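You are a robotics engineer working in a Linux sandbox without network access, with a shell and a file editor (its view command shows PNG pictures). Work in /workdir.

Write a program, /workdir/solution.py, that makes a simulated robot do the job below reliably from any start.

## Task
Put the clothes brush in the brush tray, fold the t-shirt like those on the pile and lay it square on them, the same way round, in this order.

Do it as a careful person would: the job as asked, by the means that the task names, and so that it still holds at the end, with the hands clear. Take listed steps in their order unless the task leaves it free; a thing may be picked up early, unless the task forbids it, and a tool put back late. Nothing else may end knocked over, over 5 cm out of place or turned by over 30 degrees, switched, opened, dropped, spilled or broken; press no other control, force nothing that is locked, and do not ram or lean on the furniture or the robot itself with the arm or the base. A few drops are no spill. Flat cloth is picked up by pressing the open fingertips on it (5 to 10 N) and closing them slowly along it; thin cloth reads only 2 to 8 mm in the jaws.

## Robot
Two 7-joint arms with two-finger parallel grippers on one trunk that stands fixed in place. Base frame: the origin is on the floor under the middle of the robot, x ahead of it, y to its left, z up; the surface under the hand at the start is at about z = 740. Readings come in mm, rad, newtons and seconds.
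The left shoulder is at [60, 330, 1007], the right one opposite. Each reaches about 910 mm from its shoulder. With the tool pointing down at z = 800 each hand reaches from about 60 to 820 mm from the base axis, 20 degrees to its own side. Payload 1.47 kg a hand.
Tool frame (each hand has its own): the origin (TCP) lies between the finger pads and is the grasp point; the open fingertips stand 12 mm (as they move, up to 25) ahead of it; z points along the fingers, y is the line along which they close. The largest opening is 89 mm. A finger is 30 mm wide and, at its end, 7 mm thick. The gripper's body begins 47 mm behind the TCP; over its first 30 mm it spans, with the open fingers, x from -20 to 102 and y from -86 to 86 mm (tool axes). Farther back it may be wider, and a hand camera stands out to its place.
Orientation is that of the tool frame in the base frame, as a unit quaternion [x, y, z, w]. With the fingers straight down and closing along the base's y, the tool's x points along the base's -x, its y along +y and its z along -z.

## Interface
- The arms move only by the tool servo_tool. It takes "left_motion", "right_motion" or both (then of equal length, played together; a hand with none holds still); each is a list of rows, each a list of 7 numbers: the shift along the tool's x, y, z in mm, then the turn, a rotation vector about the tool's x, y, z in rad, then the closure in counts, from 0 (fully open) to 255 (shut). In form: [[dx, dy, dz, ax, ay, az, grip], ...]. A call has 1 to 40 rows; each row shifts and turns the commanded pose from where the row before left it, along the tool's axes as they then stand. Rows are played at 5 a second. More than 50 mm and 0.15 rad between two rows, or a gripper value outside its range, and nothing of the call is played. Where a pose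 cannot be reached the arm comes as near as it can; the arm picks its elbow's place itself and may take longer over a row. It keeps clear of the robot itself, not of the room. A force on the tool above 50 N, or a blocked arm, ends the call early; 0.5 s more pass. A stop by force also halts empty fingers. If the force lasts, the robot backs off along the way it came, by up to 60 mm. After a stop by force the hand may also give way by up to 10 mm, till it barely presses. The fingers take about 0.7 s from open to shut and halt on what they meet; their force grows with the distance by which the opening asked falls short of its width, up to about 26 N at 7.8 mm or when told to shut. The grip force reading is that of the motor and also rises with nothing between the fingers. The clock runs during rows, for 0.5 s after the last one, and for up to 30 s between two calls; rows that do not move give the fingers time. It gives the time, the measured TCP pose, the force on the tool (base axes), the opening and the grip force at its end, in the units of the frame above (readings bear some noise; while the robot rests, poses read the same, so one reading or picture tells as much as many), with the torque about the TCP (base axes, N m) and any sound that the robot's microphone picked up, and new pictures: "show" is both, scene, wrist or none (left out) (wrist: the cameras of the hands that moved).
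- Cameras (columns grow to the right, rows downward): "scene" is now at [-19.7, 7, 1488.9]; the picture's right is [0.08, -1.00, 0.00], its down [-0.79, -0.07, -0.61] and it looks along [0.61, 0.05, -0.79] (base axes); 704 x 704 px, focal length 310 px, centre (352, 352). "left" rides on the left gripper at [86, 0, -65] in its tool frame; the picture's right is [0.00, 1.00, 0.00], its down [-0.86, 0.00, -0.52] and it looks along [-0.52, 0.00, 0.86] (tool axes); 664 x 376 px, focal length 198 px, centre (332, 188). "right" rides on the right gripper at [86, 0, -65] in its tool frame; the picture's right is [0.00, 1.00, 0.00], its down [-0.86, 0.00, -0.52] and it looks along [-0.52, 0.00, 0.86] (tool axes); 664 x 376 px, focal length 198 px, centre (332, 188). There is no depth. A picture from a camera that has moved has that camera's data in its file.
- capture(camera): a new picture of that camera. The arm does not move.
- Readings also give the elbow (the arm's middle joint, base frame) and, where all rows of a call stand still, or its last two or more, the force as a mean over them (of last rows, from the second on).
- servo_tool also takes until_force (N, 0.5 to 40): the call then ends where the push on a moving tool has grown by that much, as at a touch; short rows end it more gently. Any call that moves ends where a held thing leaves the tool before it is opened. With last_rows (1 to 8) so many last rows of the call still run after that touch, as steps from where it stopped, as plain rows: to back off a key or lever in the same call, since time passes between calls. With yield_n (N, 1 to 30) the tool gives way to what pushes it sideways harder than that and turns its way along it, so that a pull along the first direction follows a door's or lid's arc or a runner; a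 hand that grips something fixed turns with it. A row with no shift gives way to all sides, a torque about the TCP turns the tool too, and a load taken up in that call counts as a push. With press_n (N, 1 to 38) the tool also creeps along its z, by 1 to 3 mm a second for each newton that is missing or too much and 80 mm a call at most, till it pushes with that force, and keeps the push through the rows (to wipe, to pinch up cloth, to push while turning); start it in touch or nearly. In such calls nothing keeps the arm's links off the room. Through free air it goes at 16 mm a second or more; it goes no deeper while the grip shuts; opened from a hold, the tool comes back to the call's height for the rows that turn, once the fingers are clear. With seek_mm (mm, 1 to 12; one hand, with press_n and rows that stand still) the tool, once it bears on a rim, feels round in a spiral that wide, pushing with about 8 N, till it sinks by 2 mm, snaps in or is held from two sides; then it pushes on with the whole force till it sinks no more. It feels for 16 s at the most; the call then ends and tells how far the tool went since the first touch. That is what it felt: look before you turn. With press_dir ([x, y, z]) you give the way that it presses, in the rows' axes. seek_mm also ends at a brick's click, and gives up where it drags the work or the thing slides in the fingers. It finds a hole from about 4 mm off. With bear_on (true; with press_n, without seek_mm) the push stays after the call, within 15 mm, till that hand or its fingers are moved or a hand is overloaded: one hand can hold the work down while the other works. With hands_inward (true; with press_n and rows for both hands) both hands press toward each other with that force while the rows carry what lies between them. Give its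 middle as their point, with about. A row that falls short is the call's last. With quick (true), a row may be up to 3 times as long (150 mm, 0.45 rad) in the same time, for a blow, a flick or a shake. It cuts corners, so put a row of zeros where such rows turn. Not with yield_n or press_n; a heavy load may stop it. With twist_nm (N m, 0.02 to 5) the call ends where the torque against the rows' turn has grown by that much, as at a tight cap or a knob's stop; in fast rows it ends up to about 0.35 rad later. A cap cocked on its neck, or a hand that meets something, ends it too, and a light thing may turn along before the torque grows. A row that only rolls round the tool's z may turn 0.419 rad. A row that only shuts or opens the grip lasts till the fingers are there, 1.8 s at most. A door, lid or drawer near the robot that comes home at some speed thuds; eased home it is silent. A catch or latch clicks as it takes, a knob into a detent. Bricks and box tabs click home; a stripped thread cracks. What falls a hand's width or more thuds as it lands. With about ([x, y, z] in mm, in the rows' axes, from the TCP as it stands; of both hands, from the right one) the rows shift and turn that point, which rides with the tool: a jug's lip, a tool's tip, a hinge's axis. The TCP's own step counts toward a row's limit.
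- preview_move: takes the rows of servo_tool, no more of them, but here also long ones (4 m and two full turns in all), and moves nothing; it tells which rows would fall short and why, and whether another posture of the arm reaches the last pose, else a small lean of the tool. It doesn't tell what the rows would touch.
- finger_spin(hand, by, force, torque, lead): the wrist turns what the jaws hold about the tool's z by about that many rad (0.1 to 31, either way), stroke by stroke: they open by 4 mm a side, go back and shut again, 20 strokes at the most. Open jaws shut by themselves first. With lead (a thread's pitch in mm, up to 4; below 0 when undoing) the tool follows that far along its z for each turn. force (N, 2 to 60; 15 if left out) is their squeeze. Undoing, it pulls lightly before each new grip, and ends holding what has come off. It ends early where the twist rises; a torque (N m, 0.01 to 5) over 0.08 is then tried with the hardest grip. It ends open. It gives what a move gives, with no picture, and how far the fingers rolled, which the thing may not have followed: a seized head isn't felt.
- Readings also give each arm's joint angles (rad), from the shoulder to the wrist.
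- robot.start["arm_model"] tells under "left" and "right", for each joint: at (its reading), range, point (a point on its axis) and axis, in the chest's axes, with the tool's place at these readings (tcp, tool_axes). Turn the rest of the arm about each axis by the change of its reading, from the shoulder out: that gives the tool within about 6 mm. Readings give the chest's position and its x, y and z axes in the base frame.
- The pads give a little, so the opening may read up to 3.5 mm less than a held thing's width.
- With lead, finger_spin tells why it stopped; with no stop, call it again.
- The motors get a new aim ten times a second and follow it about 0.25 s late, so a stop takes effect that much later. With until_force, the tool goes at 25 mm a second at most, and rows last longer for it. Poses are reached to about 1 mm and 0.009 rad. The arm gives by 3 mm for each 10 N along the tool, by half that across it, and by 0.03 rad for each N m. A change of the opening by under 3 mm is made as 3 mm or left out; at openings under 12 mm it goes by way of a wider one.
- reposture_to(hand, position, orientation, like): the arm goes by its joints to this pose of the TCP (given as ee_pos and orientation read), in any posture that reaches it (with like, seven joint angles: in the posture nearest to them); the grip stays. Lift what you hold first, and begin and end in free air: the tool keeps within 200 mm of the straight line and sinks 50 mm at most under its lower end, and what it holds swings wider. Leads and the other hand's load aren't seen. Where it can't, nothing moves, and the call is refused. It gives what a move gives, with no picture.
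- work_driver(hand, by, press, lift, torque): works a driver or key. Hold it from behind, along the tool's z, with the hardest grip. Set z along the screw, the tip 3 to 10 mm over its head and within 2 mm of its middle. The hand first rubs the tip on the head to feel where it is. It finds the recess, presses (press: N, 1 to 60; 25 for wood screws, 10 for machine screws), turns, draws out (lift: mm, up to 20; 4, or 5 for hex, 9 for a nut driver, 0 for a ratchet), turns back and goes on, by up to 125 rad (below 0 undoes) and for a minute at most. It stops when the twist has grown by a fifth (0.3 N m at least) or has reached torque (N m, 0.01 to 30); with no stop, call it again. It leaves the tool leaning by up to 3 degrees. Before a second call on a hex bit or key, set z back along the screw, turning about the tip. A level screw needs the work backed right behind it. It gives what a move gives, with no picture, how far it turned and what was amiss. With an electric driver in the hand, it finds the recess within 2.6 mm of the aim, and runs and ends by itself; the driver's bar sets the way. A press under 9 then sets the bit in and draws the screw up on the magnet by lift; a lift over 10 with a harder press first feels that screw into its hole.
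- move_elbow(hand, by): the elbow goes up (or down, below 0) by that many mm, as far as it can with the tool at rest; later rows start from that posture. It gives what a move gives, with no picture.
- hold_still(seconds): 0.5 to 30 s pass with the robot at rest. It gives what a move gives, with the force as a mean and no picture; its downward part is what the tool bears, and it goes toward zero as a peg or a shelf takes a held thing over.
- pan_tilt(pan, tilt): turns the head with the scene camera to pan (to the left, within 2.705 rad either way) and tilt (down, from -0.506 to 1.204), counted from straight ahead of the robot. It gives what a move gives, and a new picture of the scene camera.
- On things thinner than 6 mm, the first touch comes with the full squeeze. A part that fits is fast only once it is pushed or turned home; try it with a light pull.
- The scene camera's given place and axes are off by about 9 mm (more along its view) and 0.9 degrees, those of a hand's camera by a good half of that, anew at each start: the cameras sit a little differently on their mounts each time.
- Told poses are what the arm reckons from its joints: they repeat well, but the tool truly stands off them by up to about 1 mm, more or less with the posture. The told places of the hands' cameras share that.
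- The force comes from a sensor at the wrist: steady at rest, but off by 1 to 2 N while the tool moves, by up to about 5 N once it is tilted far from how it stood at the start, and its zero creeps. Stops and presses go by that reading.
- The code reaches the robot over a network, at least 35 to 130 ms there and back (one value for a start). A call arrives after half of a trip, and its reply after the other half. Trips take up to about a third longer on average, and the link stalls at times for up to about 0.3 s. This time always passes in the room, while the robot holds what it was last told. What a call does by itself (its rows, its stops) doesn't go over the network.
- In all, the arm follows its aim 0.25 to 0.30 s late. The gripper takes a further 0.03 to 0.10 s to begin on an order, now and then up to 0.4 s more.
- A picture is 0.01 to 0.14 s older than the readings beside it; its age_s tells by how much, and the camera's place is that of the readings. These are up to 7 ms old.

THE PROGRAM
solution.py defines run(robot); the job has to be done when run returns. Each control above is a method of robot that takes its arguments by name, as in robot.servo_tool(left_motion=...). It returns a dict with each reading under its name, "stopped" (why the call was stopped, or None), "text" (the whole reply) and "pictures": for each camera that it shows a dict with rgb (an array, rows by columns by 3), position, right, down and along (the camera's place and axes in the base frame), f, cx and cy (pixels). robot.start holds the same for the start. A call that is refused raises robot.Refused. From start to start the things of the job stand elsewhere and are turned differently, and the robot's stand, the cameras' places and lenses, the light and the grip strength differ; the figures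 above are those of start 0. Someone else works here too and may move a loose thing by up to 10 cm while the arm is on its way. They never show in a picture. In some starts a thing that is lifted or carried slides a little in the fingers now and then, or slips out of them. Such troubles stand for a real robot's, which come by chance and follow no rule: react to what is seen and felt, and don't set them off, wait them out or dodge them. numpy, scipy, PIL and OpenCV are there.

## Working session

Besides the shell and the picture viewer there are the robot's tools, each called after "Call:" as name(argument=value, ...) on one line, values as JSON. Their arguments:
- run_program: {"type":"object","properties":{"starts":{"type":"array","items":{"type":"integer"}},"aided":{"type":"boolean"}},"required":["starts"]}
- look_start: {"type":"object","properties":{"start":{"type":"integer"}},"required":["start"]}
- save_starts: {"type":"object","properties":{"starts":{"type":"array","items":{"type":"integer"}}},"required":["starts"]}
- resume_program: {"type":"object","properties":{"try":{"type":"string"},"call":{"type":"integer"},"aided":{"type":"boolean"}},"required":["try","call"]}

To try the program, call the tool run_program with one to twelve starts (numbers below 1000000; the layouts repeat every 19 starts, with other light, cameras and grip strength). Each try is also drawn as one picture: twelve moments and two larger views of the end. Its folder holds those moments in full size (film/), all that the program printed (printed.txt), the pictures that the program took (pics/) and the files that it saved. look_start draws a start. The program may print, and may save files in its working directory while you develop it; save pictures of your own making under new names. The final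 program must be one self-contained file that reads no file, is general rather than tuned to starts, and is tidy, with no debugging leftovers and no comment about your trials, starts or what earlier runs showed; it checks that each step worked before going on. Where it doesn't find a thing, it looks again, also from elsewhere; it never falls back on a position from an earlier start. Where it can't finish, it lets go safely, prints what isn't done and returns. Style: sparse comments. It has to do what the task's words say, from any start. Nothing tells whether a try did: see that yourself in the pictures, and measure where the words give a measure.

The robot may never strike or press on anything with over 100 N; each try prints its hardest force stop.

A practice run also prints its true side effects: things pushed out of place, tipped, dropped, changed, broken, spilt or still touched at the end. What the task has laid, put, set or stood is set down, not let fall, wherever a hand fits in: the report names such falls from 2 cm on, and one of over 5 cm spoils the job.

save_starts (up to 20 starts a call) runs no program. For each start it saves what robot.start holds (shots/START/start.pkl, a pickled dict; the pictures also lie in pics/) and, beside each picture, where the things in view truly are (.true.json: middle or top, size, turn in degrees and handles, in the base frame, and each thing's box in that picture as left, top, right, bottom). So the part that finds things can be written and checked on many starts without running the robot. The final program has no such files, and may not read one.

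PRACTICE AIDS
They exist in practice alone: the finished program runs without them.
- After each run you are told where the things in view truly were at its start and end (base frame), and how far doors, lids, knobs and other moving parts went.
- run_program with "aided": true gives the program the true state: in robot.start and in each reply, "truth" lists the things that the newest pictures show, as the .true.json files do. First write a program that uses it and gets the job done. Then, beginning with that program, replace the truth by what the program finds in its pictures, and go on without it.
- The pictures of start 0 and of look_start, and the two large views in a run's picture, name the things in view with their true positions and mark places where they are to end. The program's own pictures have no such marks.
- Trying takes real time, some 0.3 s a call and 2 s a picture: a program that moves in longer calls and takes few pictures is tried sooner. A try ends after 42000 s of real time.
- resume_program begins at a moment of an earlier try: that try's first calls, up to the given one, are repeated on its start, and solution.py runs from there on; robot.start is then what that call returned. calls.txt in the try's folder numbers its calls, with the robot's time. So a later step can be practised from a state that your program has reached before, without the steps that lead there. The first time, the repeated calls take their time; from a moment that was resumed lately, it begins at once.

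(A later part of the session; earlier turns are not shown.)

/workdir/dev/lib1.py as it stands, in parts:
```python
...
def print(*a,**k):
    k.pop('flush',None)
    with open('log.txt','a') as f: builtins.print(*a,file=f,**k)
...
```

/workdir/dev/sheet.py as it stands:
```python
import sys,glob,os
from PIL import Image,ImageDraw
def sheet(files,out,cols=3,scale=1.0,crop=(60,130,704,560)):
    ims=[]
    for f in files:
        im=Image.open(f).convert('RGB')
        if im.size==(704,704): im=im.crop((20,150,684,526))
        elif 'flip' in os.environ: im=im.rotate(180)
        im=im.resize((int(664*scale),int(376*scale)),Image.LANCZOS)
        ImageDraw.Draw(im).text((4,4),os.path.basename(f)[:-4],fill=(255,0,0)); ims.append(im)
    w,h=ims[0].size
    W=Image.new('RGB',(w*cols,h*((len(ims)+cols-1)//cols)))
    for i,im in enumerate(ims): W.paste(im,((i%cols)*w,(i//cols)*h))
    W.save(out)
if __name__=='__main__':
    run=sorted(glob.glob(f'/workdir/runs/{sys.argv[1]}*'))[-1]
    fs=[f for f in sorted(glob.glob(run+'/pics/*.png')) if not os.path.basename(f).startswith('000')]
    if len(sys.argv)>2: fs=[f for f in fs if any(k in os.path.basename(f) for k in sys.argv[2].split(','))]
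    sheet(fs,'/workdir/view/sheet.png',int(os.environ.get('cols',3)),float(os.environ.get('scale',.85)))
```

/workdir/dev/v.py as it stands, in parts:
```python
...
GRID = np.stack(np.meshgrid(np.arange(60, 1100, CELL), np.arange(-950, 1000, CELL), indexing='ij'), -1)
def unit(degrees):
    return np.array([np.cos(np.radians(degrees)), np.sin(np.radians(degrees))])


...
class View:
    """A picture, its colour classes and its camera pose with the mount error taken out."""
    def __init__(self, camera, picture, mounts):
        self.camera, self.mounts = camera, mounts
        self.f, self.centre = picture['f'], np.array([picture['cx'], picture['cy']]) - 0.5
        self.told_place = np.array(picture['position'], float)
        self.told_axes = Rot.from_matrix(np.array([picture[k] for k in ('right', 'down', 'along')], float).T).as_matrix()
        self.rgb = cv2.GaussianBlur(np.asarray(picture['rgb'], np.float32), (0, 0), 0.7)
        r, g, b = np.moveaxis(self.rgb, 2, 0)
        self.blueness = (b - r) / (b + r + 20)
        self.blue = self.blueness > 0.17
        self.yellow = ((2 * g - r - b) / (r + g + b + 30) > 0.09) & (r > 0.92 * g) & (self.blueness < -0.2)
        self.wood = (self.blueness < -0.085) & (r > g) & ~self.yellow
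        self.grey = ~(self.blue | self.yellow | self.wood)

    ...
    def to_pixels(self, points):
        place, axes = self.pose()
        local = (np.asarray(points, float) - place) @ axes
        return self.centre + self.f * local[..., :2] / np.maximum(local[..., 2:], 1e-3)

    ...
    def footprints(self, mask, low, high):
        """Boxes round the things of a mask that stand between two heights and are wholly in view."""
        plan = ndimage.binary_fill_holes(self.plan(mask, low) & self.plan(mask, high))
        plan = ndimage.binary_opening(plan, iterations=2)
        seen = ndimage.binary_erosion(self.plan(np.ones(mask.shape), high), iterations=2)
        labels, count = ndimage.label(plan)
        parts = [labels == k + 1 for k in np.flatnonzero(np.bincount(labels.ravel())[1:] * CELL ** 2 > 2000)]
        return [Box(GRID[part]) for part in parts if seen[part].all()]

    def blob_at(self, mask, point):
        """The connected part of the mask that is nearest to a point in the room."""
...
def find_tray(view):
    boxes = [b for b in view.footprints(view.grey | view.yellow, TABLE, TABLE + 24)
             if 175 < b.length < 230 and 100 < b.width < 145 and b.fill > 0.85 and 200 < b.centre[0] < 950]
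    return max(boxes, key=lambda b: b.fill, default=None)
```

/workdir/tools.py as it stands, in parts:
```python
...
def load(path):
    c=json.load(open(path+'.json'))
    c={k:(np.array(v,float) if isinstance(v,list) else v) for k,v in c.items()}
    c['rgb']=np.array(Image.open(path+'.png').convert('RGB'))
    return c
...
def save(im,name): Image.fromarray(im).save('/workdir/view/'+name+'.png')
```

View /workdir/view/m.png

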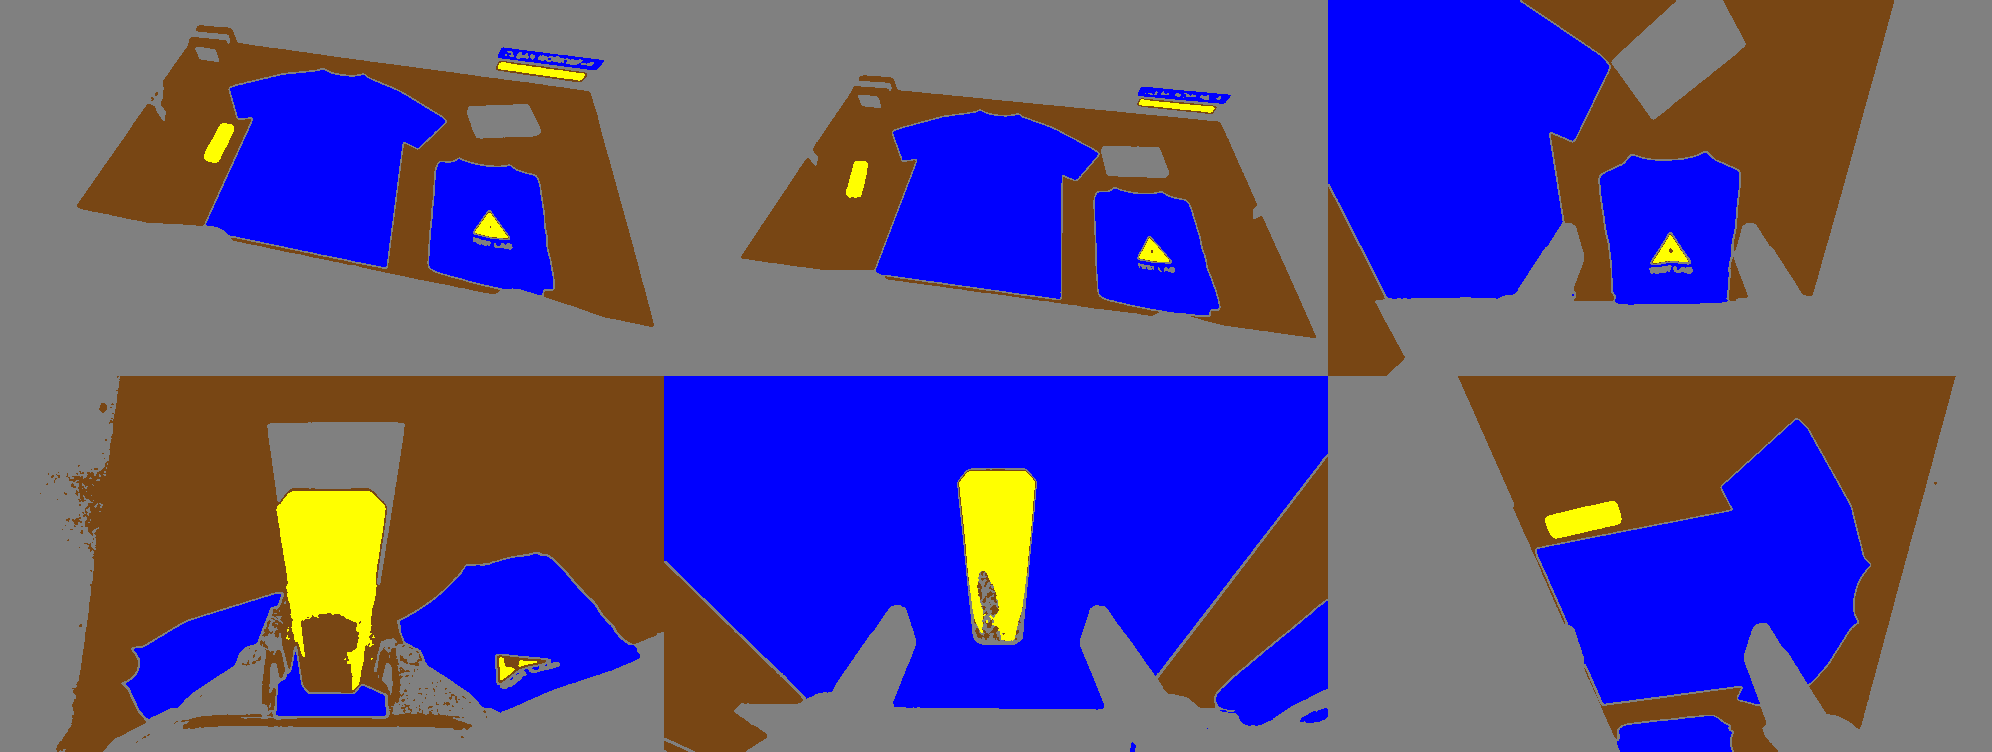

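```bash
cd /workdir/dev; python - <<'EOF'
s=open('v.py').read()
s=s.replace("""        self.yellow = ((2 * g - r - b) / (r + g + b + 30) > 0.09) & (r > 0.92 * g) & (self.blueness < -0.2)
""","""        self.yellow = ((2 * g - r - b) / (r + g + b + 30) > 0.09) & (r > 0.92 * g) & (self.blueness < -0.2)
        self.yellow = ndimage.binary_propagation(self.yellow, mask=self.yellow | (np.minimum(r, g) > 232))
""")
s=s.replace("""        plan = ndimage.binary_fill_holes(self.plan(mask, low) & self.plan(mask, high))
        plan = ndimage.binary_opening(plan, iterations=2)
""","""        plan = ndimage.binary_opening(self.plan(mask, low) & self.plan(mask, high), iterations=2)
""")
open('v.py','w').write(s)
EOF
cat > t3.py <<'EOF'
from tcal import *
from tools import top
MM=pickle.load(open('/workdir/dev/m008.pkl','rb'))
ims=[]
for S in sorted(MM):
  T=json.load(open(f'/workdir/shots/{S}/pics/000_scene.true.json'))['things']
  P=sorted([t for t in T if t['name'].startswith('folded')],key=lambda t:-t['centre'][2]); t=P[0]
  c=np.array(t['centre'][:2]); a=unit(t['yaw']+90); b=unit(t['yaw']+180)
  print(S,[(p['centre'],p['yaw']) for p in P])
  tri=[]
  for n in('004_right','005_right','008_scene'):
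    v=View(n[4:],load(f'/workdir/runs/008_start{S}/pics/{n}'),MM[S])
    m=ndimage.binary_fill_holes(v.blob_at(v.blue,[*c,779]))
    out=''
    for lo,hi in((770,770),(762,775)):
        p=GRID[v.plan(m,lo)&v.plan(m,hi)]-c; u,w=p@a,p@b
        mid=abs(u)<100
        out+='   u %5.0f %5.0f neck %4.0f  v %5.0f %5.0f'%(np.percentile(u[abs(w)<100],.3),u.max(),u[abs(w)<15].max(),w[mid].min(),w[mid].max())
    y=ndimage.binary_fill_holes(v.yellow&m); px=np.argwhere(y)[:,::-1]
    print('    ',n,out,find_tray(v) is not None)
    if S in (3,12,14,2) and n=='005_right':
        uu,vv=np.meshgrid(np.arange(230,-230,-1.),np.arange(200,-200,-1.),indexing='ij')
        px=v.to_pixels(np.dstack([c+uu[...,None]*a+vv[...,None]*b,np.full(uu.shape,772.)])).astype('f4')
        im=cv2.remap(v.rgb,px,None,1).astype('u1'); cv2.rectangle(im,(200-143,230-186),(200+143,230+186),(255,0,0),1); ims.append(im)
save(np.hstack(ims),'m')
EOF
python t3.py
```

```text
0 [([391.0, -422.0, 769.0], -89.0), ([397.0, -418.0, 749.0], -91.0)]
     004_right    u  -181   180 neck  167  v  -142   145   u  -177   178 neck  165  v  -138   144 True
     005_right    u  -177   174 neck  161  v  -139   141   u  -174   174 neck  159  v  -137   139 False
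     008_scene    u  -192   170 neck  157  v  -144   154   u  -190   166 neck  151  v  -140   150 True
1 [([390.0, -369.0, 769.0], -89.0), ([396.0, -365.0, 749.0], -92.0)]
     004_right    u  -187   181 neck  168  v  -143   143   u  -181   181 neck  168  v  -139   143 True
     005_right    u  -177   177 neck  162  v  -140   142   u  -175   175 neck  160  v  -139   139 True
     008_scene    u  -192   171 neck  160  v  -142   153   u  -190   167 neck  156  v  -139   149 True
2 [([393.0, -332.0, 769.0], -87.0), ([397.0, -325.0, 749.0], -90.0)]
     004_right    u  -189   178 neck  166  v  -141   139   u  -183   178 neck  166  v  -137   137 True
     005_right    u  -178   174 neck  161  v  -139   141   u  -175   172 neck  159  v  -138   138 True
     008_scene    u  -193   168 neck  155  v  -141   151   u  -191   164 neck  151  v  -138   148 True
3 [([391.0, -272.0, 769.0], -89.0), ([397.0, -268.0, 749.0], -91.0)]
     004_right    u  -185   180 neck  167  v  -140   140   u  -180   180 neck  167  v  -138   139 False
     005_right    u  -177   176 neck  161  v  -138   141   u  -174   174 neck  159  v  -138   139 True
     008_scene    u  -192   172 neck  157  v  -143   148   u  -190   166 neck  153  v  -139   146 True
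4 [([389.0, -421.0, 769.0], -90.0), ([394.0, -418.0, 749.0], -93.0)]
     004_right    u  -189   179 neck  165  v  -145   143   u  -183   175 neck  165  v  -141   143 False
     005_right    u  -181   175 neck  161  v  -139   139   u  -179   173 neck  159  v  -137   137 False
     008_scene    u  -193   169 neck  155  v  -145   153   u  -191   165 neck  151  v  -141   149 True
5 [([390.0, -340.0, 769.0], -89.0), ([395.0, -336.0, 749.0], -92.0)]
     004_right    u  -187   179 neck  164  v  -143   140   u  -181   177 neck  164  v  -140   139 True
     005_right    u  -180   173 neck  160  v  -140   141   u  -177   171 neck  158  v  -138   139 True
     008_scene    u  -193   167 neck  156  v  -144   150   u  -190   163 neck  152  v  -140   148 True
6 [([391.0, -375.0, 769.0], -89.0), ([397.0, -370.0, 749.0], -91.0)]
     004_right    u  -186   180 neck  167  v  -144   141   u  -181   180 neck  167  v  -140   141 False
     005_right    u  -178   176 neck  161  v  -141   142   u  -176   174 neck  161  v  -139   140 False
     008_scene    u  -193   170 neck  157  v  -144   150   u  -191   166 neck  153  v  -140   147 True
7 [([391.0, -422.0, 769.0], -89.0), ([397.0, -418.0, 749.0], -91.0)]
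     004_right    u  -183   180 neck  167  v  -141   144   u  -178   178 neck  167  v  -137   144 True
     005_right    u  -176   174 neck  161  v  -136   141   u  -174   172 neck  159  v  -134   139 False
     008_scene    u  -191   172 neck  157  v  -143   154   u  -189   168 neck  153  v  -139   150 True
9 [([391.0, -322.0, 769.0], -89.0), ([397.0, -318.0, 749.0], -91.0)]
     004_right    u  -186   180 neck  167  v  -142   138   u  -181   180 neck  167  v  -139   137 False
     005_right    u  -177   176 neck  161  v  -140   141   u  -174   174 neck  159  v  -139   138 True
     008_scene    u  -192   174 neck  159  v  -143   149   u  -189   168 neck  155  v  -140   148 True
12 [([391.0, -322.0, 769.0], -89.0), ([397.0, -318.0, 749.0], -91.0)]
     004_right    u  -185   176 neck  165  v  -140   139   u  -180   176 neck  163  v  -136   138 False
     005_right    u  -177   174 neck  159  v  -137   142   u  -174   172 neck  157  v  -136   139 True
     008_scene    u  -194   168 neck  155  v  -142   149   u  -191   164 neck  151  v  -139   147 True
14 [([388.0, -267.0, 769.0], -89.0), ([393.0, -264.0, 749.0], -92.0)]
     004_right    u  -185   179 neck  166  v  -141   139   u  -179   179 neck  166  v  -139   137 False
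     005_right    u  -183   175 neck  160  v  -139   142   u  -181   173 neck  160  v  -139   138 True
     008_scene    u  -194   169 neck  156  v  -144   147   u  -191   165 neck  152  v  -141   147 True
18 [([394.0, -387.0, 769.0], -88.0), ([398.0, -382.0, 749.0], -90.0)]
     004_right    u  -186   178 neck  166  v  -142   143   u  -181   176 neck  164  v  -138   142 True
     005_right    u  -178   174 neck  160  v  -140   140   u  -176   172 neck  160  v  -138   138 False
     008_scene    u  -194   170 neck  156  v  -143   152   u  -191   166 neck  152  v  -139   150 True
```

View /workdir/view/m.png

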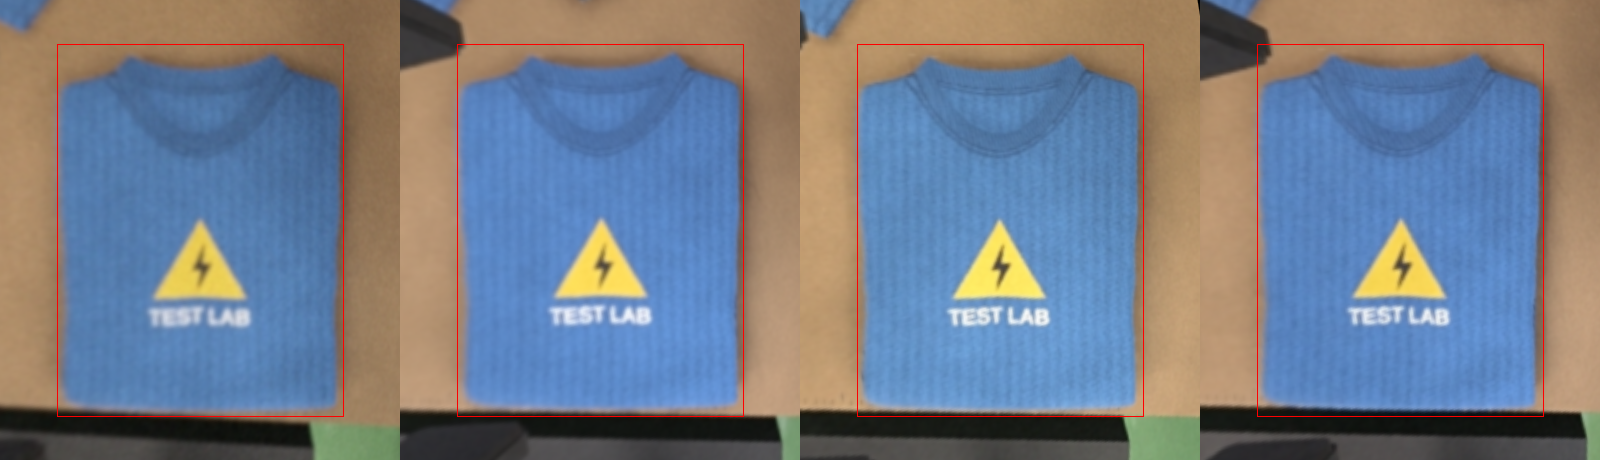

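```bash
cd /workdir; for s in 0 4 3 18; do echo "=== $s"; sed -n '/\] pre /,$p' runs/009_start$s/log.txt | cut -c1-330 | head -52; done
```

```text
=== 0
[3389s clk 119.5] pre stop=None 
    left p=[692.1, 146.2, 900.0] F=[-0.1, 0.0, 0.2] w=86.8 g=0.0 
    right p=[511.2, -151.2, 898.9] F=[-0.2, 0.0, -0.2] w=87.1 g=0.1
[3395s clk 121.5] over stop=None 
    left p=[654.3, 88.3, 814.6] F=[-0.3, -0.5, 0.3] w=54.7 g=0.1 
    right p=[533.8, -108.4, 815.5] F=[-0.1, 0.3, -0.3] w=54.7 g=0.1
[3464s clk 122.9] down stop=None 
    left p=[654.2, 88.3, 771.8] F=[-0.2, 0.1, 3.7] w=55.3 g=0.0 
    right p=[535.1, -108.4, 770.3] F=[0.0, -0.2, 2.6] w=54.7 g=0.2
[3666s clk 125.3] shut stop=None 
    left p=[635.1, 99.1, 775.0] F=[0.5, -1.6, 7.3] w=7.9 g=23.6 
    right p=[517.0, -94.4, 773.7] F=[1.7, 0.7, 6.6] w=7.2 g=20.0
[3994s clk 129.9] lift stop=None 
    left p=[480.7, 194.3, 1170.1] F=[-1.1, -0.2, -0.7] w=7.2 g=21.8 
    right p=[361.6, -0.8, 1170.4] F=[-0.3, 0.4, -1.1] w=7.2 g=18.8
    TRUTH {'name': 'blue t-shirt', 'centre': [417.0, 95.0, 991.0], 'corners': [[360.0, -30.0, 1062.0], [505.0, 200.0, 1013.0], [437.0, 239.0, 873.0], [297.0, 11.0, 869.0]], 'top_z': 1165.0, 'own_corners': [[454.0, 187.0, 849.0], [367.0, 27.0, 853.0], [422.0, 128.0, 899.0], [414.0, 65.0, 906.0]], 'lies_open': 0.07, 'neck': [436.0
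[4281s clk 134.4] carry stop=None 
    left p=[550.4, -298.5, 1167.8] F=[1.1, -1.5, -0.6] w=6.8 g=20.3 
    right p=[558.2, -534.2, 1175.3] F=[-0.9, 0.0, -1.0] w=6.8 g=19.2
    TRUTH {'name': 'blue t-shirt', 'centre': [570.0, -424.0, 1000.0], 'corners': [[587.0, -576.0, 841.0], [632.0, -287.0, 833.0], [525.0, -291.0, 876.0], [511.0, -553.0, 873.0]], 'top_z': 1171.0, 'own_corners': [[560.0, -329.0, 854.0], [565.0, -517.0, 854.0], [572.0, -425.0, 891.0], [581.0, -414.0, 907.0]], 'lies_open': 0.07, 'n
[4505s clk 138.0] lay stop=None 
    left p=[237.2, -311.6, 821.2] F=[1.1, -0.3, 5.6] w=6.8 g=20.0 
    right p=[242.4, -541.9, 817.4] F=[1.8, 1.4, 4.1] w=6.5 g=17.8
    TRUTH {'name': 'blue t-shirt', 'centre': [377.0, -427.0, 794.0], 'corners': [[228.0, -561.0, 784.0], [553.0, -574.0, 769.0], [555.0, -277.0, 782.0], [230.0, -291.0, 794.0]], 'top_z': 823.0, 'own_corners': [[501.0, -329.0, 788.0], [492.0, -529.0, 789.0], [463.0, -431.0, 784.0], [468.0, -415.0, 784.0]], 'lies_open': 0.31, 'nec
[4641s clk 140.2] release stop=stopped in row 8 (left hand): the arm was blocked (arm near the other arm); the commanded pose is now the measured one 
    left p=[184.1, -312.8, 825.5] F=[-0.6, -0.6, 2.7] w=44.5 g=0.1 
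    right p=[190.7, -542.2, 821.2] F=[-0.3, 0.4, 0.1] w=44.5 g=0.0
    TEXT ['stops so far: 1', 'stopped in row 8 (left hand): the arm was blocked (arm near the other arm); the commanded pose is now the measured one']
[4698s clk 142.6] away stop=None 
    left p=[303.3, -163.1, 922.2] F=[-0.2, -0.1, 0.1] w=44.5 g=0.0 
    right p=[311.3, -542.6, 921.3] F=[0.1, 0.6, -0.4] w=44.8 g=0.0
    TEXT ['stops so far: 1']
[4705s clk 146.6] away stop=None 
    left p=[400.1, 329.3, 1001.1] F=[-0.2, -0.3, -0.3] w=44.5 g=0.0 
    right p=[420.1, -399.7, 999.7] F=[-0.4, 0.3, -0.3] w=44.8 g=0.0
    TEXT ['stops so far: 1']
[4713s clk 149.8] home stop=None 
    right p=[400.2, -329.4, 999.9] F=[-0.1, 0.5, -0.3] w=44.8 g=0.1
    TEXT ['stops so far: 1']
[4716s clk 151.0] open stop=None 
    right p=[400.4, -329.5, 1000.0] F=[-0.2, 0.5, -0.3] w=88.4 g=0.1
    TEXT ['stops so far: 1']
[4720s clk 152.6] look stop=None 
    right p=[390.4, -375.9, 1095.1] F=[-0.3, 0.8, -0.8] w=88.4 g=0.1
    TEXT ['stops so far: 1']
[4726s clk 155.1] away stop=None 
    right p=[500.5, -449.5, 1099.8] F=[-0.4, 0.6, -0.3] w=88.4 g=0.1
    TEXT ['stops so far: 1']
[4737s clk 159.0] look stop=None 
    left p=[390.8, -145.8, 936.7] F=[0.5, -0.8, 0.0] w=44.5 g=0.1
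    TEXT ['stops so far: 1']
[4746s clk 163.0] away stop=None 
=== 4
[3700s clk 115.3] pre stop=None 
    left p=[692.6, 142.4, 900.7] F=[0.1, 0.1, -0.2] w=88.8 g=0.1 
    right p=[510.3, -156.2, 899.6] F=[0.2, -0.2, 0.0] w=87.2 g=0.0
[3704s clk 116.5] over stop=None 
    left p=[649.3, 89.4, 813.1] F=[0.3, 0.1, 0.7] w=69.7 g=0.1 
    right p=[528.5, -108.8, 811.3] F=[0.3, 0.0, -0.1] w=69.9 g=0.1
[3766s clk 117.9] down stop=None 
    left p=[647.3, 87.2, 766.9] F=[-0.1, 0.3, 4.8] w=70.5 g=1.2 
    right p=[529.3, -107.9, 767.7] F=[-0.6, -0.7, 3.8] w=70.5 g=1.6
[3965s clk 120.3] shut stop=None 
    left p=[622.6, 102.2, 774.2] F=[0.8, -0.4, 7.9] w=8.1 g=26.4 
    right p=[504.3, -91.1, 774.3] F=[2.6, -0.5, 7.6] w=8.1 g=21.1
[4257s clk 123.8] lift stop=None 
    left p=[475.5, 193.7, 1154.5] F=[-0.2, -0.4, -0.5] w=7.6 g=25.9 
    right p=[356.1, -1.4, 1155.2] F=[0.1, 0.6, -0.8] w=7.6 g=20.4
    TRUTH {'name': 'blue t-shirt', 'centre': [416.0, 99.0, 990.0], 'corners': [[343.0, -27.0, 1129.0], [502.0, 206.0, 1030.0], [446.0, 238.0, 882.0], [302.0, 34.0, 868.0]], 'top_z': 1160.0, 'own_corners': [[454.0, 167.0, 859.0], [372.0, 32.0, 853.0], [423.0, 113.0, 887.0], [421.0, 68.0, 912.0]], 'lies_open': 0.06, 'neck': [432.0
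[4509s clk 128.3] carry stop=None 
    left p=[547.7, -299.6, 1154.8] F=[0.3, -0.9, -1.2] w=7.6 g=25.3 
    right p=[554.7, -535.9, 1157.9] F=[0.0, 0.6, 0.0] w=7.6 g=19.5
    TRUTH {'name': 'blue t-shirt', 'centre': [566.0, -420.0, 998.0], 'corners': [[580.0, -560.0, 946.0], [616.0, -280.0, 848.0], [540.0, -294.0, 883.0], [513.0, -539.0, 869.0]], 'top_z': 1167.0, 'own_corners': [[555.0, -346.0, 874.0], [564.0, -502.0, 854.0], [561.0, -422.0, 883.0], [581.0, -410.0, 911.0]], 'lies_open': 0.06, 'ne
[4724s clk 131.8] lay stop=None 
    left p=[253.6, -307.1, 821.7] F=[2.2, -0.4, 4.4] w=7.6 g=25.6 
    right p=[254.0, -534.8, 818.6] F=[2.8, 0.3, 2.5] w=7.6 g=19.6
    TRUTH {'name': 'blue t-shirt', 'centre': [375.0, -420.0, 794.0], 'corners': [[553.0, -572.0, 780.0], [557.0, -274.0, 782.0], [246.0, -279.0, 802.0], [238.0, -554.0, 784.0]], 'top_z': 826.0, 'own_corners': [[485.0, -348.0, 785.0], [485.0, -506.0, 793.0], [473.0, -428.0, 784.0], [473.0, -414.0, 805.0]], 'lies_open': 0.3, 'neck
[4891s clk 135.1] release stop=None 
    left p=[194.5, -306.4, 887.0] F=[0.1, 0.1, 0.2] w=45.6 g=0.1 
    right p=[196.2, -534.3, 887.6] F=[0.2, 0.1, -0.5] w=44.3 g=0.0
[4898s clk 137.5] away stop=None 
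    left p=[313.8, -157.6, 987.4] F=[-0.2, 0.2, 0.1] w=45.6 g=0.1 
    right p=[316.3, -534.3, 988.1] F=[0.0, 0.2, -0.6] w=44.3 g=0.1
[4908s clk 141.5] away stop=None 
    left p=[400.5, 330.6, 1002.3] F=[0.1, 0.0, 0.0] w=45.6 g=0.1 
    right p=[419.5, -401.0, 1000.4] F=[0.2, -0.4, -0.1] w=44.3 g=0.1
[4919s clk 144.7] home stop=None 
    right p=[399.8, -330.0, 1000.0] F=[0.0, -0.1, -0.2] w=44.3 g=0.0
[4922s clk 145.9] open stop=None 
    right p=[399.9, -330.0, 999.9] F=[-0.1, 0.0, -0.2] w=88.3 g=0.0
[4927s clk 147.5] look stop=None 
    right p=[388.6, -374.6, 1095.1] F=[0.1, -0.1, -0.3] w=88.3 g=0.1
[4934s clk 149.9] away stop=None 
    right p=[501.0, -449.6, 1100.8] F=[0.2, 0.4, 0.5] w=88.3 g=0.1
[4944s clk 153.9] look stop=None 
    left p=[389.2, -145.1, 937.1] F=[0.1, 0.0, 0.1] w=45.6 g=0.1
[4954s clk 157.9] away stop=None 
    left p=[400.4, 328.5, 1000.5] F=[-0.1, 0.1, 0.2] w=45.6 g=0.1 
    right p=[450.1, -100.6, 1050.2] F=[-0.1, 0.0, -0.1] w=88.3 g=0.1
    TRUTH {'name': 'blue t-shirt', 'centre': [352.0, -424.0, 793.0], 'corners': [[524.0, -584.0, 780.0], [541.0, -288.0, 785.0], [202.0, -278.0, 802.0], [191.0, -553.0, 806.0]], 'top_z': 814.0, 'own_corners': [[468.0, -357.0, 785.0], [461.0, -515.0, 793.0], [452.0, -436.0, 784.0], [452.0, -424.0, 805.0]], 'lies_open': 0.32, 'nec
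=== 3
[3573s clk 121.3] pre stop=None 
    left p=[695.6, 136.6, 896.7] F=[-0.2, 0.2, 0.1] w=86.8 g=0.1 
    right p=[496.8, -149.7, 900.3] F=[-0.1, -0.2, 0.1] w=87.1 g=0.1
[3577s clk 122.7] over stop=None 
    left p=[641.9, 90.1, 807.0] F=[-0.1, -0.1, 0.1] w=86.8 g=0.0 
    right p=[509.9, -98.7, 806.6] F=[0.0, -0.2, 0.0] w=87.1 g=0.1
[3661s clk 124.8] down stop=None 
    left p=[642.7, 89.2, 762.7] F=[0.1, 0.6, 2.4] w=87.1 g=0.5 
    right p=[511.1, -98.5, 762.2] F=[-0.7, -0.9, 3.2] w=85.2 g=1.8
[3900s clk 127.2] shut stop=None 
    left p=[611.1, 110.8, 772.5] F=[-1.0, -0.1, 9.0] w=11.2 g=23.6 
    right p=[482.1, -74.8, 773.1] F=[2.0, 0.2, 9.5] w=11.2 g=23.7
[4253s clk 130.7] lift stop=None 
    left p=[479.2, 204.5, 1132.9] F=[-0.7, -0.9, -0.7] w=11.2 g=23.4 
    right p=[347.0, 16.0, 1131.9] F=[0.8, 1.0, -1.0] w=10.8 g=22.9
    TRUTH {'name': 'blue t-shirt', 'centre': [409.0, 113.0, 997.0], 'corners': [[336.0, -9.0, 1110.0], [499.0, 228.0, 1109.0], [447.0, 241.0, 875.0], [295.0, 51.0, 872.0]], 'top_z': 1152.0, 'own_corners': [[432.0, 168.0, 859.0], [368.0, 52.0, 858.0], [433.0, 164.0, 935.0], [396.0, 72.0, 927.0]], 'lies_open': 0.06, 'neck': [418.0
[4614s clk 136.1] carry stop=None 
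    left p=[550.5, -147.0, 1131.2] F=[-0.6, -1.0, -0.5] w=10.0 g=20.7 
    right p=[558.4, -384.2, 1136.5] F=[-0.3, 1.9, 0.2] w=10.3 g=22.2
    TRUTH {'name': 'blue t-shirt', 'centre': [567.0, -270.0, 1004.0], 'corners': [[573.0, -410.0, 1118.0], [602.0, -149.0, 1038.0], [554.0, -127.0, 1124.0], [515.0, -381.0, 874.0]], 'top_z': 1152.0, 'own_corners': [[557.0, -217.0, 870.0], [575.0, -342.0, 860.0], [557.0, -223.0, 932.0], [576.0, -310.0, 938.0]], 'lies_open': 0.06,
[4877s clk 139.9] lay stop=None 
    left p=[344.2, -156.4, 890.4] F=[-0.5, -1.0, -0.1] w=9.6 g=19.6 
    right p=[333.4, -389.1, 872.6] F=[0.1, 0.7, -0.2] w=10.3 g=21.5
    TEXT ['left hand out of reach, approached as far as the arm can: row 11 (row 11: joint 1 at its end (1 is at the shoulder); short by 26.0 mm and 0.07 rad)']
    TRUTH {'name': 'blue t-shirt', 'centre': [400.0, -277.0, 811.0], 'corners': [[554.0, -396.0, 793.0], [553.0, -154.0, 768.0], [328.0, -141.0, 839.0], [303.0, -407.0, 819.0]], 'top_z': 904.0, 'own_corners': [[483.0, -221.0, 781.0], [505.0, -343.0, 789.0], [449.0, -242.0, 785.0], [455.0, -322.0, 792.0]], 'lies_open': 0.21, 'nec
[4982s clk 142.3] release stop=None 
    left p=[326.8, -156.1, 888.9] F=[-0.2, 0.1, 0.0] w=44.9 g=0.1 
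    right p=[296.8, -389.7, 870.9] F=[0.0, -0.4, -0.5] w=44.4 g=0.1
    TEXT ['left hand out of reach, approached as far as the arm can: row 4 (row 4: joint 1 at its end (1 is at the shoulder); short by 19.0 mm and 0.0 rad)']
[4990s clk 144.8] away stop=None 
    left p=[447.3, -7.2, 988.9] F=[-0.4, 0.0, 0.1] w=44.9 g=0.1 
    right p=[417.1, -389.5, 971.2] F=[0.1, -0.4, -0.4] w=44.4 g=0.1
[4996s clk 148.0] away stop=None 
    left p=[400.2, 330.4, 1000.1] F=[0.0, 0.0, 0.1] w=44.9 g=0.1 
    right p=[420.0, -400.5, 999.1] F=[0.0, -0.2, 0.1] w=44.4 g=0.0
[5004s clk 151.6] home stop=None 
    right p=[399.5, -329.9, 1000.0] F=[-0.2, -0.3, -0.1] w=44.4 g=0.1
[5007s clk 152.8] open stop=None 
    right p=[399.6, -329.7, 1000.0] F=[-0.2, -0.1, 0.0] w=88.8 g=0.0
[5013s clk 154.6] look stop=None 
    right p=[391.2, -225.8, 1094.9] F=[-0.1, -0.3, 0.0] w=88.8 g=0.1
[5018s clk 157.1] away stop=None 
    right p=[500.3, -450.4, 1099.8] F=[-0.2, -0.2, 0.1] w=88.8 g=0.0
[5028s clk 160.5] look stop=None 
    left p=[390.6, 2.6, 936.3] F=[-0.8, 0.3, 0.5] w=44.9 g=0.0
[5035s clk 163.8] away stop=None 
    left p=[399.5, 330.2, 1000.7] F=[-0.1, 0.1, 0.1] w=44.9 g=0.1 
    right p=[449.8, -99.0, 1048.4] F=[0.1, 0.1, 0.3] w=88.8 g=0.0
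    TRUTH {'name': 'blue t-shirt', 'centre': [386.0, -278.0, 795.0], 'corners': [[259.0, -415.0, 791.0], [573.0, -378.0, 780.0], [553.0, -154.0, 769.0], [264.0, -136.0, 809.0]], 'top_z': 833.0, 'own_corners': [[483.0, -221.0, 781.0], [505.0, -343.0, 789.0], [449.0, -242.0, 785.0], [455.0, -322.0, 792.0]], 'lies_open': 0.26, 'nec
=== 18
[3577s clk 121.6] pre stop=None 
    left p=[687.1, 143.1, 899.8] F=[-0.1, 0.2, 0.4] w=87.2 g=0.0 
    right p=[495.0, -146.6, 900.2] F=[-0.1, 0.0, -0.2] w=87.2 g=0.1
[3582s clk 123.6] over stop=None 
    left p=[642.5, 91.5, 810.4] F=[-0.2, 0.4, 0.6] w=69.6 g=0.1 
    right p=[515.2, -100.0, 810.8] F=[-0.1, -0.4, 0.2] w=70.0 g=0.1
[3622s clk 124.8] down stop=None 
    left p=[643.0, 90.8, 768.6] F=[-0.6, 0.5, 3.6] w=70.0 g=0.4 
    right p=[515.4, -100.4, 767.9] F=[0.2, -0.5, 2.9] w=70.0 g=0.4
[3832s clk 127.2] shut stop=None 
    left p=[618.1, 105.7, 773.2] F=[0.7, -1.3, 7.6] w=7.6 g=19.0 
    right p=[490.8, -82.9, 773.5] F=[1.9, -0.9, 7.1] w=8.4 g=20.3
[4100s clk 131.2] lift stop=None 
    left p=[478.9, 203.3, 1149.3] F=[-0.6, -0.6, -0.2] w=7.2 g=18.4 
    right p=[350.6, 9.5, 1149.4] F=[0.3, 0.6, -1.0] w=8.0 g=19.0
    TRUTH {'name': 'blue t-shirt', 'centre': [412.0, 108.0, 979.0], 'corners': [[353.0, -13.0, 991.0], [498.0, 210.0, 1004.0], [446.0, 249.0, 880.0], [296.0, 32.0, 856.0]], 'top_z': 1153.0, 'own_corners': [[433.0, 182.0, 840.0], [362.0, 34.0, 839.0], [424.0, 145.0, 893.0], [404.0, 64.0, 890.0]], 'lies_open': 0.07, 'neck': [422.0
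[4387s clk 135.7] carry stop=None 
    left p=[550.8, -259.6, 1146.0] F=[0.0, -0.3, -0.1] w=6.8 g=17.4 
    right p=[561.3, -497.7, 1149.8] F=[-0.6, 0.1, -0.4] w=7.6 g=17.8
    TRUTH {'name': 'blue t-shirt', 'centre': [572.0, -381.0, 982.0], 'corners': [[528.0, -498.0, 854.0], [593.0, -521.0, 864.0], [603.0, -227.0, 833.0], [531.0, -249.0, 882.0]], 'top_z': 1153.0, 'own_corners': [[552.0, -306.0, 842.0], [583.0, -470.0, 839.0], [552.0, -366.0, 885.0], [576.0, -411.0, 889.0]], 'lies_open': 0.07, 'ne
[4603s clk 139.2] lay stop=None 
    left p=[252.4, -278.1, 820.2] F=[1.5, 0.2, 3.5] w=6.8 g=17.7 
    right p=[264.5, -506.2, 818.0] F=[2.3, 0.9, 4.8] w=7.2 g=17.0
    TRUTH {'name': 'blue t-shirt', 'centre': [387.0, -386.0, 794.0], 'corners': [[252.0, -526.0, 792.0], [560.0, -528.0, 777.0], [556.0, -234.0, 769.0], [249.0, -253.0, 789.0]], 'top_z': 828.0, 'own_corners': [[508.0, -310.0, 783.0], [501.0, -485.0, 783.0], [460.0, -382.0, 785.0], [484.0, -417.0, 790.0]], 'lies_open': 0.28, 'nec
[4751s clk 141.4] release stop=None 
    left p=[213.3, -277.7, 817.5] F=[-0.3, 0.2, 1.3] w=45.2 g=0.1 
    right p=[211.7, -508.0, 818.5] F=[2.4, 0.6, 3.7] w=45.2 g=0.7
    TEXT ['left hand out of reach, approached as far as the arm can: row 6 (row 6: the arm would meet the other arm; short by 11.0 mm and 0.0 rad)']
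[4816s clk 143.8] away stop=None 
    left p=[334.4, -129.4, 917.1] F=[-0.3, 0.2, 0.4] w=45.2 g=0.2 
    right p=[330.1, -507.9, 916.9] F=[0.5, 0.0, -0.2] w=45.2 g=0.0
[4825s clk 146.9] away stop=None 
    left p=[399.8, 330.4, 1000.3] F=[-0.5, 0.3, 0.4] w=45.2 g=0.1 
    right p=[419.6, -399.9, 1000.9] F=[-0.2, 0.1, -0.2] w=45.2 g=0.0
[4832s clk 149.2] home stop=None 
    right p=[400.2, -330.2, 999.8] F=[0.2, -0.3, -0.2] w=45.2 g=0.0
[4835s clk 150.3] open stop=None 
    right p=[400.3, -330.2, 999.8] F=[0.0, -0.1, -0.3] w=88.8 g=0.1
[4841s clk 152.1] look stop=None 
    right p=[393.6, -340.7, 1095.6] F=[0.5, 0.1, -0.4] w=88.8 g=0.1
[4848s clk 154.5] away stop=None 
    right p=[500.8, -450.0, 1099.0] F=[-0.1, -0.2, 0.0] w=88.8 g=0.1
[4856s clk 157.7] look stop=None 
    left p=[390.0, -113.4, 938.0] F=[-0.2, 0.0, 0.7] w=45.2 g=0.0
[4866s clk 161.6] away stop=None 
    left p=[400.1, 330.9, 999.2] F=[-0.2, 0.2, 0.6] w=45.2 g=0.1 
    right p=[449.4, -100.7, 1052.0] F=[-0.1, -0.2, -0.1] w=88.8 g=0.1
    TRUTH {'name': 'blue t-shirt', 'centre': [368.0, -395.0, 793.0], 'corners': [[533.0, -547.0, 780.0], [547.0, -254.0, 770.0], [216.0, -259.0, 800.0], [207.0, -523.0, 790.0]], 'top_z': 827.0, 'own_corners': [[496.0, -326.0, 782.0], [477.0, -500.0, 782.0], [442.0, -395.0, 784.0], [464.0, -432.0, 790.0]], 'lies_open': 0.3, 'neck
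```

```bash
cd /workdir; python - <<'EOF'
import sys
sys.path.insert(0,'dev')
from sheet import sheet
L=[(0,n) for n in '017_scene 024_scene 037_scene 038_left 045_left 046_scene 051_scene 060_scene 061_right 067_left 069_left 071_scene 072_left 072_right 073_scene 074_left 074_right 075_scene'.split()]
sheet([f'runs/009_start{s}/pics/{n}.png' for s,n in L],'view/sheet.png',3,.85)
EOF
grep -h BRUSH runs/008_start*/log.txt | head -0; for d in runs/008_start*; do echo $d $(grep BRUSH $d/log.txt | head -1 | cut -c1-90) $(grep TRAY $d/log.txt | head -1 | cut -c1-90); done
```

```text
runs/008_start0 BRUSH {'name': 'clothes brush', 'centre': [340.0, 405.0, 756.0], 'size': [140.0, 42.0, TRAY {'name': 'brush tray', 'top': [703.0, -500.0, 744.0], 'size': [188.0, 108.0], 'ya
runs/008_start1 BRUSH {'name': 'clothes brush', 'centre': [485.0, 525.0, 756.0], 'size': [140.0, 42.0, TRAY {'name': 'brush tray', 'centre': [700.0, -373.0, 752.0], 'size': [200.0, 120.0, 2
runs/008_start12 BRUSH {'name': 'clothes brush', 'centre': [476.0, 476.0, 756.0], 'size': [140.0, 42.0, TRAY {'name': 'brush tray', 'centre': [757.0, -384.0, 752.0], 'size': [200.0, 120.0, 2
runs/008_start14 BRUSH {'name': 'clothes brush', 'centre': [353.0, 587.0, 756.0], 'size': [140.0, 42.0, TRAY {'name': 'brush tray', 'centre': [742.0, -323.0, 752.0], 'size': [200.0, 120.0, 2
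runs/008_start18 BRUSH {'name': 'clothes brush', 'centre': [453.0, 628.0, 756.0], 'size': [140.0, 42.0, TRAY {'name': 'brush tray', 'centre': [717.0, -444.0, 752.0], 'size': [200.0, 120.0, 2
runs/008_start2 BRUSH {'name': 'clothes brush', 'centre': [437.0, 474.0, 756.0], 'size': [140.0, 42.0, TRAY {'name': 'brush tray', 'top': [742.0, -330.0, 744.0], 'size': [188.0, 108.0], 'ya
runs/008_start3 BRUSH {'name': 'clothes brush', 'centre': [351.0, 616.0, 756.0], 'size': [140.0, 42.0, TRAY {'name': 'brush tray', 'centre': [742.0, -282.0, 752.0], 'size': [200.0, 120.0, 2
runs/008_start4 BRUSH {'name': 'clothes brush', 'centre': [405.0, 485.0, 756.0], 'size': [140.0, 42.0, TRAY {'name': 'brush tray', 'centre': [740.0, -472.0, 752.0], 'size': [200.0, 120.0, 2
runs/008_start5 BRUSH {'name': 'clothes brush', 'centre': [514.0, 483.0, 756.0], 'size': [140.0, 42.0, TRAY {'name': 'brush tray', 'centre': [689.0, -371.0, 752.0], 'size': [200.0, 120.0, 2
runs/008_start6 BRUSH {'name': 'clothes brush', 'centre': [326.0, 409.0, 756.0], 'size': [140.0, 42.0, TRAY {'name': 'brush tray', 'centre': [760.0, -391.0, 752.0], 'size': [200.0, 120.0, 2
runs/008_start7 BRUSH {'name': 'clothes brush', 'centre': [429.0, 494.0, 756.0], 'size': [140.0, 42.0, TRAY {'name': 'brush tray', 'centre': [687.0, -448.0, 752.0], 'size': [200.0, 120.0, 2
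runs/008_start9 BRUSH {'name': 'clothes brush', 'centre': [416.0, 485.0, 756.0], 'size': [140.0, 42.0, TRAY {'name': 'brush tray', 'centre': [732.0, -372.0, 752.0], 'size': [200.0, 120.0, 2
```

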